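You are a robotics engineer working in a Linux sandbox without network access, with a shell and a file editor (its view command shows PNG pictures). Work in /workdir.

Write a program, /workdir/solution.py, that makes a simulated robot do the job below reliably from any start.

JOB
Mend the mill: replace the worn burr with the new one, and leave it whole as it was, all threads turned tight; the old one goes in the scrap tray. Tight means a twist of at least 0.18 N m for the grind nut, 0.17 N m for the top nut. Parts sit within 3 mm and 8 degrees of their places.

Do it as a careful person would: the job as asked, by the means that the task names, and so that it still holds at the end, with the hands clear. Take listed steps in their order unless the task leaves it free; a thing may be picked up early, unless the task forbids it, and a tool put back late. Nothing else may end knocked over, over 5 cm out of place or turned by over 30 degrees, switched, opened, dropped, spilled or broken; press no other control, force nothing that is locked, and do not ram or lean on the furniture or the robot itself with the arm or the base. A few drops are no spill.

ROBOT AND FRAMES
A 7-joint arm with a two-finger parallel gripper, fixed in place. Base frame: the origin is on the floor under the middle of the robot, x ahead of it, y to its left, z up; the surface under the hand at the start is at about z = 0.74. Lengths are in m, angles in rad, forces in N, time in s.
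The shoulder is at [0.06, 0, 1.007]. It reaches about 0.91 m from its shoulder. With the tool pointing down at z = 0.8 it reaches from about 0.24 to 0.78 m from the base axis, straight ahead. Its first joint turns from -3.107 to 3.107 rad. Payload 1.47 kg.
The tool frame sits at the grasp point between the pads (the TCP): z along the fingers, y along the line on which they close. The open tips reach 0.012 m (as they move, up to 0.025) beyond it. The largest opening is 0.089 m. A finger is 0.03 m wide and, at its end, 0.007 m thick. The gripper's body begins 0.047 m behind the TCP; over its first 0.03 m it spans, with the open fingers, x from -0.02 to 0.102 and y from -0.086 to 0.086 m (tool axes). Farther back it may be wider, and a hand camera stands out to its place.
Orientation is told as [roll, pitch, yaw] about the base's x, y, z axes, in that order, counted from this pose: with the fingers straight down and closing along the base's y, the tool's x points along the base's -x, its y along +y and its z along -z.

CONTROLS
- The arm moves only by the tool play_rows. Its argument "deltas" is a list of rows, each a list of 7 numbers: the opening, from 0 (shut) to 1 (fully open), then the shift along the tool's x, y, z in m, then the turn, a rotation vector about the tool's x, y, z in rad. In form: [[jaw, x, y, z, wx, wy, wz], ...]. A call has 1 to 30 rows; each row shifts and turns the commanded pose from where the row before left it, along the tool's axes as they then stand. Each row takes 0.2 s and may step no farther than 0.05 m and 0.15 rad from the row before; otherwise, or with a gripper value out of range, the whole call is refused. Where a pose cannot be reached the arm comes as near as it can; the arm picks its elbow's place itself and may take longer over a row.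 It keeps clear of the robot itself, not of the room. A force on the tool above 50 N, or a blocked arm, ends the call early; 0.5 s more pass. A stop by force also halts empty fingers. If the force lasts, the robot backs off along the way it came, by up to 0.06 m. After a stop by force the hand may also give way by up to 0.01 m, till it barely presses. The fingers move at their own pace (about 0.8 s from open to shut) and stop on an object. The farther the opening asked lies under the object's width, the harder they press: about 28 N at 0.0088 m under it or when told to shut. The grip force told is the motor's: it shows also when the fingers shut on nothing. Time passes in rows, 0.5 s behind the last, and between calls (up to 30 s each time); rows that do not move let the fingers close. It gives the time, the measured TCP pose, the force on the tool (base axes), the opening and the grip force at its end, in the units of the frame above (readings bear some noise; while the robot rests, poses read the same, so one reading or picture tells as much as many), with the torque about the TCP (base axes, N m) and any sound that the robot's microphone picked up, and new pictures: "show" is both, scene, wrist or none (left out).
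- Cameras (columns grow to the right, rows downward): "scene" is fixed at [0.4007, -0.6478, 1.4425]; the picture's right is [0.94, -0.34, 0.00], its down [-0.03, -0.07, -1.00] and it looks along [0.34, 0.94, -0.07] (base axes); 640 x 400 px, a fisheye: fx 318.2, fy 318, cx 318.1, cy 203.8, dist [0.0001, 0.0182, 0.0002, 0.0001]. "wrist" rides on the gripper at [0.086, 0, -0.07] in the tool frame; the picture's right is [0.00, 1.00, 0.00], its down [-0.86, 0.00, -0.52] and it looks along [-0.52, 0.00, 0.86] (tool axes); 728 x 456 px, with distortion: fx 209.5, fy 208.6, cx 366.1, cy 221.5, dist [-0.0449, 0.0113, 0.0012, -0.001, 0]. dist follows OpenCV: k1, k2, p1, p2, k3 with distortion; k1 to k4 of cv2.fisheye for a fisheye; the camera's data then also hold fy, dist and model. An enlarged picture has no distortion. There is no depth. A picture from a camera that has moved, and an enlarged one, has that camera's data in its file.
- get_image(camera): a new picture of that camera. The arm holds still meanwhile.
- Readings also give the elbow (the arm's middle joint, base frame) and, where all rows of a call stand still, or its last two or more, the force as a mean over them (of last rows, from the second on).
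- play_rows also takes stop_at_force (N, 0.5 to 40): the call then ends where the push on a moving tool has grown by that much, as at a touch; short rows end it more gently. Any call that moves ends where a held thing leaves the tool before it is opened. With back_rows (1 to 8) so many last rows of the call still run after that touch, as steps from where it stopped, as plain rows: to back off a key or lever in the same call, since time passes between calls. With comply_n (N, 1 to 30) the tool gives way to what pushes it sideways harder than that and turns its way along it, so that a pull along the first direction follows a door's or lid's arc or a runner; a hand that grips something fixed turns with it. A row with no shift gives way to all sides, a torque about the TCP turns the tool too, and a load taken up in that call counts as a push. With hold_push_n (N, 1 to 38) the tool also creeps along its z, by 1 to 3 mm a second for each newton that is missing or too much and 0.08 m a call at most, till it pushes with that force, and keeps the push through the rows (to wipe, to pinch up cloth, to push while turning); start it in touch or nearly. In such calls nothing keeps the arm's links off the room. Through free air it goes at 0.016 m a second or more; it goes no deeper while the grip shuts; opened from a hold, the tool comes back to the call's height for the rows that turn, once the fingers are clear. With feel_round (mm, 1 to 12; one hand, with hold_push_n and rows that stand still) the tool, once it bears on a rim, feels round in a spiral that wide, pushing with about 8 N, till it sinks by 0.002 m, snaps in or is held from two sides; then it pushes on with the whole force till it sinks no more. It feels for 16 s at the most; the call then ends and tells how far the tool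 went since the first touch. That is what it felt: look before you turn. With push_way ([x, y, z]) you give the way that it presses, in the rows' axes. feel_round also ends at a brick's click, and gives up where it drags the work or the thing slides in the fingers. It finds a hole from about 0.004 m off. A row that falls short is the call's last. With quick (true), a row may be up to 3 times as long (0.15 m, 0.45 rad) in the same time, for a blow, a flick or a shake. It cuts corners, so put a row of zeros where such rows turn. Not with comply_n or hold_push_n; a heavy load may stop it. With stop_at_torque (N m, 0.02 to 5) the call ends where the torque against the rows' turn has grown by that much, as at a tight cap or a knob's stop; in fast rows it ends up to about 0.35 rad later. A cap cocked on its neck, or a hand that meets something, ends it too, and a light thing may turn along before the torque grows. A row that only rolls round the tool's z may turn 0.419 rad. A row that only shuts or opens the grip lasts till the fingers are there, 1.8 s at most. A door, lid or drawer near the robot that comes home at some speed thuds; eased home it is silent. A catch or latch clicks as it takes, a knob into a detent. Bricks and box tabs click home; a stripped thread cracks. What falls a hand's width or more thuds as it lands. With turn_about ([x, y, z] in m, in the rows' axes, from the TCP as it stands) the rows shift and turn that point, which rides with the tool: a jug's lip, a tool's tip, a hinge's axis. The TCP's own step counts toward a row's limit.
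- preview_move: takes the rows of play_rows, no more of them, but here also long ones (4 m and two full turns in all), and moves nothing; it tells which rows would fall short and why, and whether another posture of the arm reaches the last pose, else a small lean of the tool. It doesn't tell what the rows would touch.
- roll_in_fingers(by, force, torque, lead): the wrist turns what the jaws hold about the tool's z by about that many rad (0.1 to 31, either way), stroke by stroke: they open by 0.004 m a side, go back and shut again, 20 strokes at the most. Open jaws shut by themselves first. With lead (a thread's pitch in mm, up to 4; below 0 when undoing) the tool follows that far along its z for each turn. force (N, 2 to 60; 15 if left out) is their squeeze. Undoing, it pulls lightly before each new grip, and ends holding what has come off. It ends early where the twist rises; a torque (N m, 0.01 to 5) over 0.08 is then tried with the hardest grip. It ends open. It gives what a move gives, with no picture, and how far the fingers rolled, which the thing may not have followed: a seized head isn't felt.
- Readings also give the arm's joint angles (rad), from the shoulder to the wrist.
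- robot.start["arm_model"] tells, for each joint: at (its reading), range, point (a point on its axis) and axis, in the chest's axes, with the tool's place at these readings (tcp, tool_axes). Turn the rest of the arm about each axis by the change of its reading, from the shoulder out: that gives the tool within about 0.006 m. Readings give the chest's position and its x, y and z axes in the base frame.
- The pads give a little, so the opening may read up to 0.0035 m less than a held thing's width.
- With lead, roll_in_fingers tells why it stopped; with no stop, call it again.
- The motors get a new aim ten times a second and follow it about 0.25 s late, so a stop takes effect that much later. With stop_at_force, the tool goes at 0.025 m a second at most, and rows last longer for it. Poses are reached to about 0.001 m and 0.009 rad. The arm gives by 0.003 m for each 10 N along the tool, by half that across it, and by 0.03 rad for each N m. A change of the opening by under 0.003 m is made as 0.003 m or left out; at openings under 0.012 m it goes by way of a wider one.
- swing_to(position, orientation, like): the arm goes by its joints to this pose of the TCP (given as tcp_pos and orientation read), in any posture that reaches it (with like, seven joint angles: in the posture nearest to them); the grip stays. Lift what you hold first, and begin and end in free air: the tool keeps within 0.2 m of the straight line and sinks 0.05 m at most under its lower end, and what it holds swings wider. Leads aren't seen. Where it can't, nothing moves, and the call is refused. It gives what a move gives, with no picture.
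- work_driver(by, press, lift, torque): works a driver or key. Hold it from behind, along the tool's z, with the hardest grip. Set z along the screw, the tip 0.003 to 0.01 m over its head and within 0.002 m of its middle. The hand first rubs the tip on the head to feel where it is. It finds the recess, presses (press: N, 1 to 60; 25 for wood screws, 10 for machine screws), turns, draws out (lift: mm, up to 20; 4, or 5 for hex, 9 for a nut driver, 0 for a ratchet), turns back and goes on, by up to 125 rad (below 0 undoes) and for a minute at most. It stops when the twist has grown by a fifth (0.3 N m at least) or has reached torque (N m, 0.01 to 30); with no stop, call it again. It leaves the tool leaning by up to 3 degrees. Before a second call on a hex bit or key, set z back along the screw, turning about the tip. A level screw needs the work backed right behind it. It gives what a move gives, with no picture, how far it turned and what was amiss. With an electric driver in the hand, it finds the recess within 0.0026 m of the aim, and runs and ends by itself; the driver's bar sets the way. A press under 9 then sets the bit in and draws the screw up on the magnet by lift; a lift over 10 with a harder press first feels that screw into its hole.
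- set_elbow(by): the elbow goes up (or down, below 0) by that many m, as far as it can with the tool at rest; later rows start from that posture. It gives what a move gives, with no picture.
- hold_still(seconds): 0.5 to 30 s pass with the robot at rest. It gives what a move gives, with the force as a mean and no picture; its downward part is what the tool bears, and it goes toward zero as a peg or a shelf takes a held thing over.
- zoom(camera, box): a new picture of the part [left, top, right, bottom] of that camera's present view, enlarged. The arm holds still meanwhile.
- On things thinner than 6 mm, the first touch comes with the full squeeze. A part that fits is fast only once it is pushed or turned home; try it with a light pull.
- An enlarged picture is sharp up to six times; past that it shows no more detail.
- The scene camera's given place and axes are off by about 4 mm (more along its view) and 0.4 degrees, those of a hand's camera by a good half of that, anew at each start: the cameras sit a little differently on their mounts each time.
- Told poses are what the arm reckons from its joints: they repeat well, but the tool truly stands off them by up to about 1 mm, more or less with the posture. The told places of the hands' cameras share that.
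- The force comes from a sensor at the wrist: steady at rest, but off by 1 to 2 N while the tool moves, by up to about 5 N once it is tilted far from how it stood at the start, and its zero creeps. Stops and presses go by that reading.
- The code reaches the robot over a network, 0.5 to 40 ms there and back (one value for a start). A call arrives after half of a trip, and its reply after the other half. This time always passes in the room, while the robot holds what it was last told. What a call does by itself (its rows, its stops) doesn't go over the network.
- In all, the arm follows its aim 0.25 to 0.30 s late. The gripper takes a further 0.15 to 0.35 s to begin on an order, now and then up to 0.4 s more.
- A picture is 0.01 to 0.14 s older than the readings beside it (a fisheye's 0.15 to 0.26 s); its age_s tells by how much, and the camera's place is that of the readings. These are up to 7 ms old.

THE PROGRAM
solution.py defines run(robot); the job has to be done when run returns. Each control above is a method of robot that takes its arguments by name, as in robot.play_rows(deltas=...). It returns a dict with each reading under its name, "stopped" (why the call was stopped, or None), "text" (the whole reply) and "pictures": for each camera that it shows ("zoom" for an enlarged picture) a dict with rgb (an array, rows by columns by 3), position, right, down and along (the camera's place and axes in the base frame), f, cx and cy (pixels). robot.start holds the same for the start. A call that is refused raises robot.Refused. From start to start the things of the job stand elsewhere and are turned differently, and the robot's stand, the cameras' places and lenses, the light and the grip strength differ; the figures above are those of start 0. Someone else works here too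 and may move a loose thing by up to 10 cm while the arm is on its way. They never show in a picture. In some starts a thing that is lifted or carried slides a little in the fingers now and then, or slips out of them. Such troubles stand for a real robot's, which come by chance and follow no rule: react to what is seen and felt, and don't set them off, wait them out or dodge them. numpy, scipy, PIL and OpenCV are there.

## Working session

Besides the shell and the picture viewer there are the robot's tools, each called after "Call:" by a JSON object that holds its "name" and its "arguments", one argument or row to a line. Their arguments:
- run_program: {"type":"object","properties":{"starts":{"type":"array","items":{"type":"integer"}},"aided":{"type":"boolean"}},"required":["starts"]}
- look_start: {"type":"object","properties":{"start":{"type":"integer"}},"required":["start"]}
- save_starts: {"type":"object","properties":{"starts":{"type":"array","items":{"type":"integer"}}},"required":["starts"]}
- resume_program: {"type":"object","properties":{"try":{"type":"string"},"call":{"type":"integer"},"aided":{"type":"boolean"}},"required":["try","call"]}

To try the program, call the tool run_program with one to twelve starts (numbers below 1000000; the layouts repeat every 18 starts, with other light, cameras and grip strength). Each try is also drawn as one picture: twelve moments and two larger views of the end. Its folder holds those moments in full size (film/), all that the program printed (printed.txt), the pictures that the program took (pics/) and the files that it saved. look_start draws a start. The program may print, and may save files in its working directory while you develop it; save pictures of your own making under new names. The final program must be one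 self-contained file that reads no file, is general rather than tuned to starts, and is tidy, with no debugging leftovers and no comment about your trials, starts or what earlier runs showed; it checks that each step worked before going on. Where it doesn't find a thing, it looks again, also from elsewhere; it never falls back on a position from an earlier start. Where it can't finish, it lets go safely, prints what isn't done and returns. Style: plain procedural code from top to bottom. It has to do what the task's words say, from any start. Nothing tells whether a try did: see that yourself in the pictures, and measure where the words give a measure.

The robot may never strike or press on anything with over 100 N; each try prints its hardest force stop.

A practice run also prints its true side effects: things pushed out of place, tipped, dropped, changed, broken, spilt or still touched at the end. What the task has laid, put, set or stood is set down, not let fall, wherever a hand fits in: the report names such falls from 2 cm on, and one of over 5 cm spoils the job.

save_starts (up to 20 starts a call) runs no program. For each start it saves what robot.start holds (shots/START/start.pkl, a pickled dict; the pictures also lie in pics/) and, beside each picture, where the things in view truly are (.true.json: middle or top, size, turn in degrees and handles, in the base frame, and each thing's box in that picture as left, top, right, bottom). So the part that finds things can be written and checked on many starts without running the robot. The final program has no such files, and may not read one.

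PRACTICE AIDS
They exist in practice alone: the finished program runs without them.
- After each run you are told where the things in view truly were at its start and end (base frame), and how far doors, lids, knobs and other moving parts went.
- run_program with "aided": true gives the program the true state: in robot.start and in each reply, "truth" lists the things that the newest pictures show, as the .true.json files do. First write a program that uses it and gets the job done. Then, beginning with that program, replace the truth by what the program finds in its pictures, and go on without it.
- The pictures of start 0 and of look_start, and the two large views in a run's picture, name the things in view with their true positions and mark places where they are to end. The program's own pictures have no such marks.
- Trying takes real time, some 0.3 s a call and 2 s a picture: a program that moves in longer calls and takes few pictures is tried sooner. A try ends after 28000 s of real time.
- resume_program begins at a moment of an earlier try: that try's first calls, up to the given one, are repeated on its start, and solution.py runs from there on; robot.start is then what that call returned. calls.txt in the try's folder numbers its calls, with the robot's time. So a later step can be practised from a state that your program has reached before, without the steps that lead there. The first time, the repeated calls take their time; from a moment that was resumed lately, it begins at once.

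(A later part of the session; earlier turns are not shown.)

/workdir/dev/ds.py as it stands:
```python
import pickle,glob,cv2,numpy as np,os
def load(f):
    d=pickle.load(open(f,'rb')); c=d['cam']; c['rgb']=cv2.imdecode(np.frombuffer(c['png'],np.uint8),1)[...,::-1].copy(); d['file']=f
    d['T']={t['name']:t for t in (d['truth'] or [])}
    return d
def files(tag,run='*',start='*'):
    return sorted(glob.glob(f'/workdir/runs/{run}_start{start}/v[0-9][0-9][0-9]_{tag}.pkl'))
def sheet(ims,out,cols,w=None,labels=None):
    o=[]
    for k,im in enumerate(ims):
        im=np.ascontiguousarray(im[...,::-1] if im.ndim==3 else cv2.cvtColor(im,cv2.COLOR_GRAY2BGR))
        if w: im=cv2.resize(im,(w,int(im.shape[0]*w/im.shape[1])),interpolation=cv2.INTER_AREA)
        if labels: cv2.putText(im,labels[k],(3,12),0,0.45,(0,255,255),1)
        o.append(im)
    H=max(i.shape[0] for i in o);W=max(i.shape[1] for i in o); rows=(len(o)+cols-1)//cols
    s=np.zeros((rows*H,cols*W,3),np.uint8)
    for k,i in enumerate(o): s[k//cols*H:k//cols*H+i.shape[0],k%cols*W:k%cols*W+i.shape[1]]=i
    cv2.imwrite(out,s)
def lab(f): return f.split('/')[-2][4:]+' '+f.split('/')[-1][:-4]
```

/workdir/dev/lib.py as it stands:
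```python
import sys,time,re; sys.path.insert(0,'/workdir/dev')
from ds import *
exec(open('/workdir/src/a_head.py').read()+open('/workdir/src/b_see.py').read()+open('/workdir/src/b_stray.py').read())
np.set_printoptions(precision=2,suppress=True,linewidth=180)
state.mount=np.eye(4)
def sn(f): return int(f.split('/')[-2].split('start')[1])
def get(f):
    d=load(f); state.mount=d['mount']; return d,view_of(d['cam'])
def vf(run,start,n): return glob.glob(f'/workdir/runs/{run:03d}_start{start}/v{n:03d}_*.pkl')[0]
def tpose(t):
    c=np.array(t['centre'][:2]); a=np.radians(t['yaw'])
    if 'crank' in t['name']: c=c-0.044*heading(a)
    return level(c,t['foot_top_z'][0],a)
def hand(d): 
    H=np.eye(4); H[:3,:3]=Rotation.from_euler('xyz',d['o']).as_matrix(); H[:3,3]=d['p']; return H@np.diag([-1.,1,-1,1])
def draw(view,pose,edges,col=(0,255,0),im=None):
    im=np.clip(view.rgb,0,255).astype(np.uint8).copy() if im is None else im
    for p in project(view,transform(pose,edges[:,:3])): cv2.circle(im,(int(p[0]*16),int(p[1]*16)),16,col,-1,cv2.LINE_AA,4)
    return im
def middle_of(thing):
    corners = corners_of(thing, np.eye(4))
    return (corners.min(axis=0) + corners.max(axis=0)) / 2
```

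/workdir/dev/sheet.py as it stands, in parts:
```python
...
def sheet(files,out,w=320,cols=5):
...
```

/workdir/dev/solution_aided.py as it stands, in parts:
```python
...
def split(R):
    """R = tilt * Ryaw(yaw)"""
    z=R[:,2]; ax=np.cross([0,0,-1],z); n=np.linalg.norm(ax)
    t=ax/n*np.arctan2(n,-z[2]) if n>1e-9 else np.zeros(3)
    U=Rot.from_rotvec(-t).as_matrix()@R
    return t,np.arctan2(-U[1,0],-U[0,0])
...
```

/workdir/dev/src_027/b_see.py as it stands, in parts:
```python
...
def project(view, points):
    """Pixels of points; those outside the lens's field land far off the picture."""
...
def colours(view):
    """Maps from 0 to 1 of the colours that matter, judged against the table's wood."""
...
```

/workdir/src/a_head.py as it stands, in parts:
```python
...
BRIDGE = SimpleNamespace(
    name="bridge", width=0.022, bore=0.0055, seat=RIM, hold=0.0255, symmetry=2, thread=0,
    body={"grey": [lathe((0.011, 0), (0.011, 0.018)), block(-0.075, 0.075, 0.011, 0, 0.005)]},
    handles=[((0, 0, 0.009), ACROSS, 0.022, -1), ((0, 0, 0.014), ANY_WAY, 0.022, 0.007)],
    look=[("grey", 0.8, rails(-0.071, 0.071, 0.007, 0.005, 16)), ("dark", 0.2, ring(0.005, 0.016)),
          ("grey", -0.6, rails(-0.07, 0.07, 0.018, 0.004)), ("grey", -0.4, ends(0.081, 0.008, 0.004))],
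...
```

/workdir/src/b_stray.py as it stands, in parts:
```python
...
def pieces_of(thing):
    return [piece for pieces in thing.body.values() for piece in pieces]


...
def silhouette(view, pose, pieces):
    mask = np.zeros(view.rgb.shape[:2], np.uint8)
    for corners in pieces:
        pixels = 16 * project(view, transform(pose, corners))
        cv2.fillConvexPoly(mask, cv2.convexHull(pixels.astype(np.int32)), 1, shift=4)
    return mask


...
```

View /tmp/c.png

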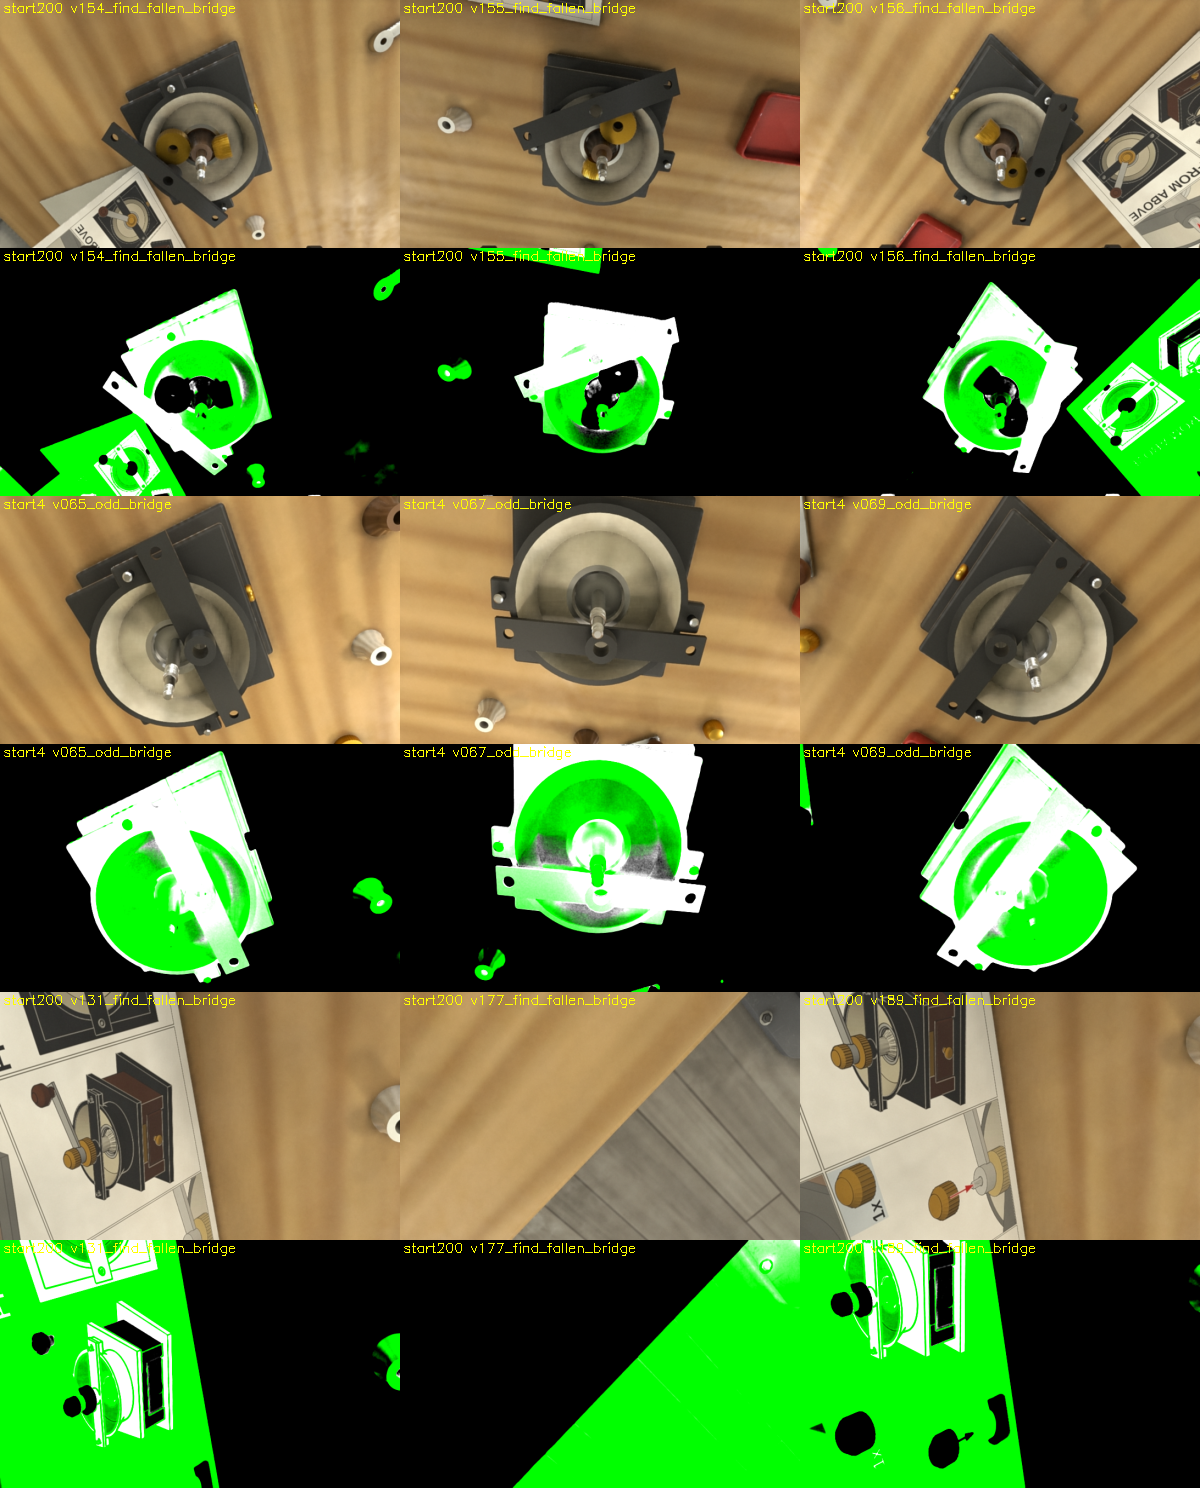

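```bash
cd /workdir/dev; cat > g10.py <<'E'
from lib import *
p=BRIDGE
fs=[f for r in (20,23,25,27,28) for t in ('search_from_bridge','search_table_bridge','find_fallen_bridge','odd_bridge') for f in files(t,f'{r:03d}')]
out={}
for f in fs:
    d=pickle.load(open(f,'rb'))
    if d['cam'].get('dist') is not None: continue
    d,v=get(f); t=d['T'].get('bearing bridge')
    if not t or t['tilt']>3: continue
    pose=tpose(t); m=cv2.erode(silhouette(v,pose,pieces_of(p)),np.ones((7,7)))>0
    if m.sum()<500: continue
    out.setdefault(f.split('/')[-2],[]).append((round(float(colours(v)['dark'][m].mean()),2),round(float(colours(v)['light'][m].mean()),2)))
for k,v in out.items(): print(k,v)
E
time python g10.py
```

```text
020_start1 [(0.56, -0.57)]
020_start10 [(0.62, -0.59)]
020_start11 [(0.67, -0.61)]
020_start12 [(0.47, -0.58)]
020_start15 [(0.88, -0.71)]
020_start16 [(0.81, -0.67)]
020_start4 [(0.58, -0.58)]
020_start5 [(0.73, -0.62)]
020_start6 [(0.91, -0.7)]
020_start7 [(0.59, -0.58)]
020_start8 [(0.85, -0.67), (0.9, -0.69)]
020_start9 [(0.68, -0.61)]
027_start10 [(0.53, -0.56), (0.66, -0.62), (0.65, -0.61), (0.6, -0.6)]
027_start11 [(0.64, -0.62), (0.73, -0.65), (0.61, -0.6), (0.62, -0.6)]
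027_start4 [(0.59, -0.6), (0.93, -0.72), (0.82, -0.66), (0.98, -0.74)]
027_start5 [(0.75, -0.66), (0.76, -0.67), (0.72, -0.65), (0.77, -0.68)]
027_start7 [(0.86, -0.74), (0.63, -0.6), (0.68, -0.61), (0.63, -0.59), (0.69, -0.61)]
027_start8 [(0.87, -0.68), (0.88, -0.69), (0.84, -0.68), (0.81, -0.66)]
027_start9 [(0.6, -0.58), (0.79, -0.66), (0.81, -0.67), (0.89, -0.7)]
028_start201 [(0.54, -0.57), (0.42, -0.54)]
028_start203 [(0.43, -0.58), (0.48, -0.61)]
real	0m1.929s
user	0m1.766s
sys	0m0.251s
```

```bash
cd /workdir/dev; cat > g9.py <<'E'
from lib import *
ims=[];L=[]
for r,s,ns in ((28,202,(52,53,54)),(28,202,(62,63,64))):
  for kind in ('rgb','dark'):
   for n in ns:
    f=vf(r,s,n); d,v=get(f); c=project(v,np.array([0.58,0.059,0.748])).astype(int); 
    im=d['cam']['rgb'] if kind=='rgb' else (np.dstack([colours(v)['rust'],colours(v)['grey'],colours(v)['dark']])*255).astype(np.uint8)
    ims.append(cv2.resize(im[max(0,c[1]-60):c[1]+60,max(0,c[0]-80):c[0]+80],None,fx=2.5,fy=2.5)); L.append(lab(f))
sheet(ims,'/tmp/c.png',3,400,L)
E
python g9.py; grep -n -A12 "PLAN crank" ../runs/028_start202/log.txt | cut -c1-200 | head -30; grep -n "take_fallen_crank" ../runs/028_start202/moves.txt | cut -c1-330
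```

```text
111: 350.9 c254     PLAN crank est [0.575 0.018 0.755] tilt 168 TRUTH [0.58, 0.059, 0.748] tilt 165 yaw -98.0 v57 | pitch 0.75 lean 0.08 w 0.014 room 0.0023
112- 365.6 c262    < take_fallen FALSE
113- 365.6 c262   > search_from crank,[0.5863, 0.1052],0
114- 370.9 c266    = match grey v58 -> (<0.5843,0.1052,0.7400 y-99.3 t0.0>,0.5951)
115- 370.9 c266   < search_from FALSE
116- 370.9 c266   > search_from crank,[0.5863, 0.1052],1.6
117- 374.8 c269    = match grey v59 -> (<0.7503,-0.0628,0.7400 y-119.4 t0.0>,0.4952)
118- 374.8 c269   < search_from FALSE
119- 374.8 c269   > search_from crank,[0.5863, 0.1052],-1.6
120- 381.1 c272    = match grey v60 -> (<0.5843,0.0972,0.7400 y-95.3 t0.0>,0.6995)
121- 382.3 c274    = sight crank -> None sup 0.26 v61 truth [0.5861, 0.1026] z0.716 y-98.0 t165 (v61)
122- 382.3 c274   < search_from FALSE
123- 382.3 c274   > recover crank
160: 356.5 c255 take_fallen_crank play_rows n5 {} p[0.576, 0.0432, 1.0307] o[0.002, -0.002, -1.679] F[0.2, 0.1, 0.7] T[-0.02, 0.02, 0.02] gap0.0256 q[0.005, 0.133, 0.086, 1.698, -0.014, 1.311, -1.368]  []
161: 357.2 c256 take_fallen_crank swing_to n0 {} p[0.5759, 0.043, 1.0306] o[0.002, -0.002, -1.677] F[0.4, 0.0, 0.5] T[-0.01, 0.04, 0.01] gap0.0256 q[0.003, 0.133, 0.086, 1.698, -0.014, 1.311, -1.372]  []
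162: 358.9 c257 take_fallen_crank play_rows n6 {} p[0.5763, 0.043, 1.0307] o[0.105, 0.752, -1.63] F[-0.1, -0.4, 0.9] T[-0.04, 0.06, 0.03] gap0.0256 q[-0.213, 0.091, -0.005, 1.901, 0.803, 1.274, -1.983]  []
163: 360.2 c258 take_fallen_crank play_rows n4 {} p[0.5761, 0.0426, 0.9016] o[0.105, 0.752, -1.63] F[0.0, -0.2, 0.9] T[-0.05, 0.06, 0.02] gap0.0256 q[-0.206, 0.25, 0.016, 2.049, 0.908, 1.052, -2.22]  []
164: 361.5 c259 take_fallen_crank play_rows n4 {} p[0.5764, 0.0428, 0.8321] o[0.103, 0.752, -1.632] F[0.3, -0.1, 1.0] T[-0.08, 0.13, 0.05] gap0.0256 q[-0.211, 0.386, 0.037, 2.066, 0.984, 0.948, -2.353]  []
165: 364.1 c260 take_fallen_crank play_rows n13 {'stop_at_force': 4} p[0.5761, 0.043, 0.8] o[0.107, 0.751, -1.632] F[0.1, -0.2, 0.7] T[-0.05, 0.08, 0.05] gap0.0256 q[-0.215, 0.456, 0.051, 2.063, 1.025, 0.901, -2.416] stopped in row 10: the force on the tool changed by as much  []
166: 364.8 c261 take_fallen_crank play_rows n1 {} p[0.5762, 0.0429, 0.8013] o[0.105, 0.751, -1.632] F[0.1, -0.2, 0.5] T[-0.02, 0.08, 0.04] gap0.0256 q[-0.215, 0.454, 0.051, 2.061, 1.021, 0.904, -2.412]  []
167: 365.6 c262 take_fallen_crank play_rows n1 {} p[0.5762, 0.0429, 0.8012] o[0.103, 0.75, -1.632] F[0.2, -0.5, 0.6] T[0.01, 0.08, 0.06] gap0.0256 q[-0.215, 0.454, 0.051, 2.061, 1.019, 0.904, -2.412]  []
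```

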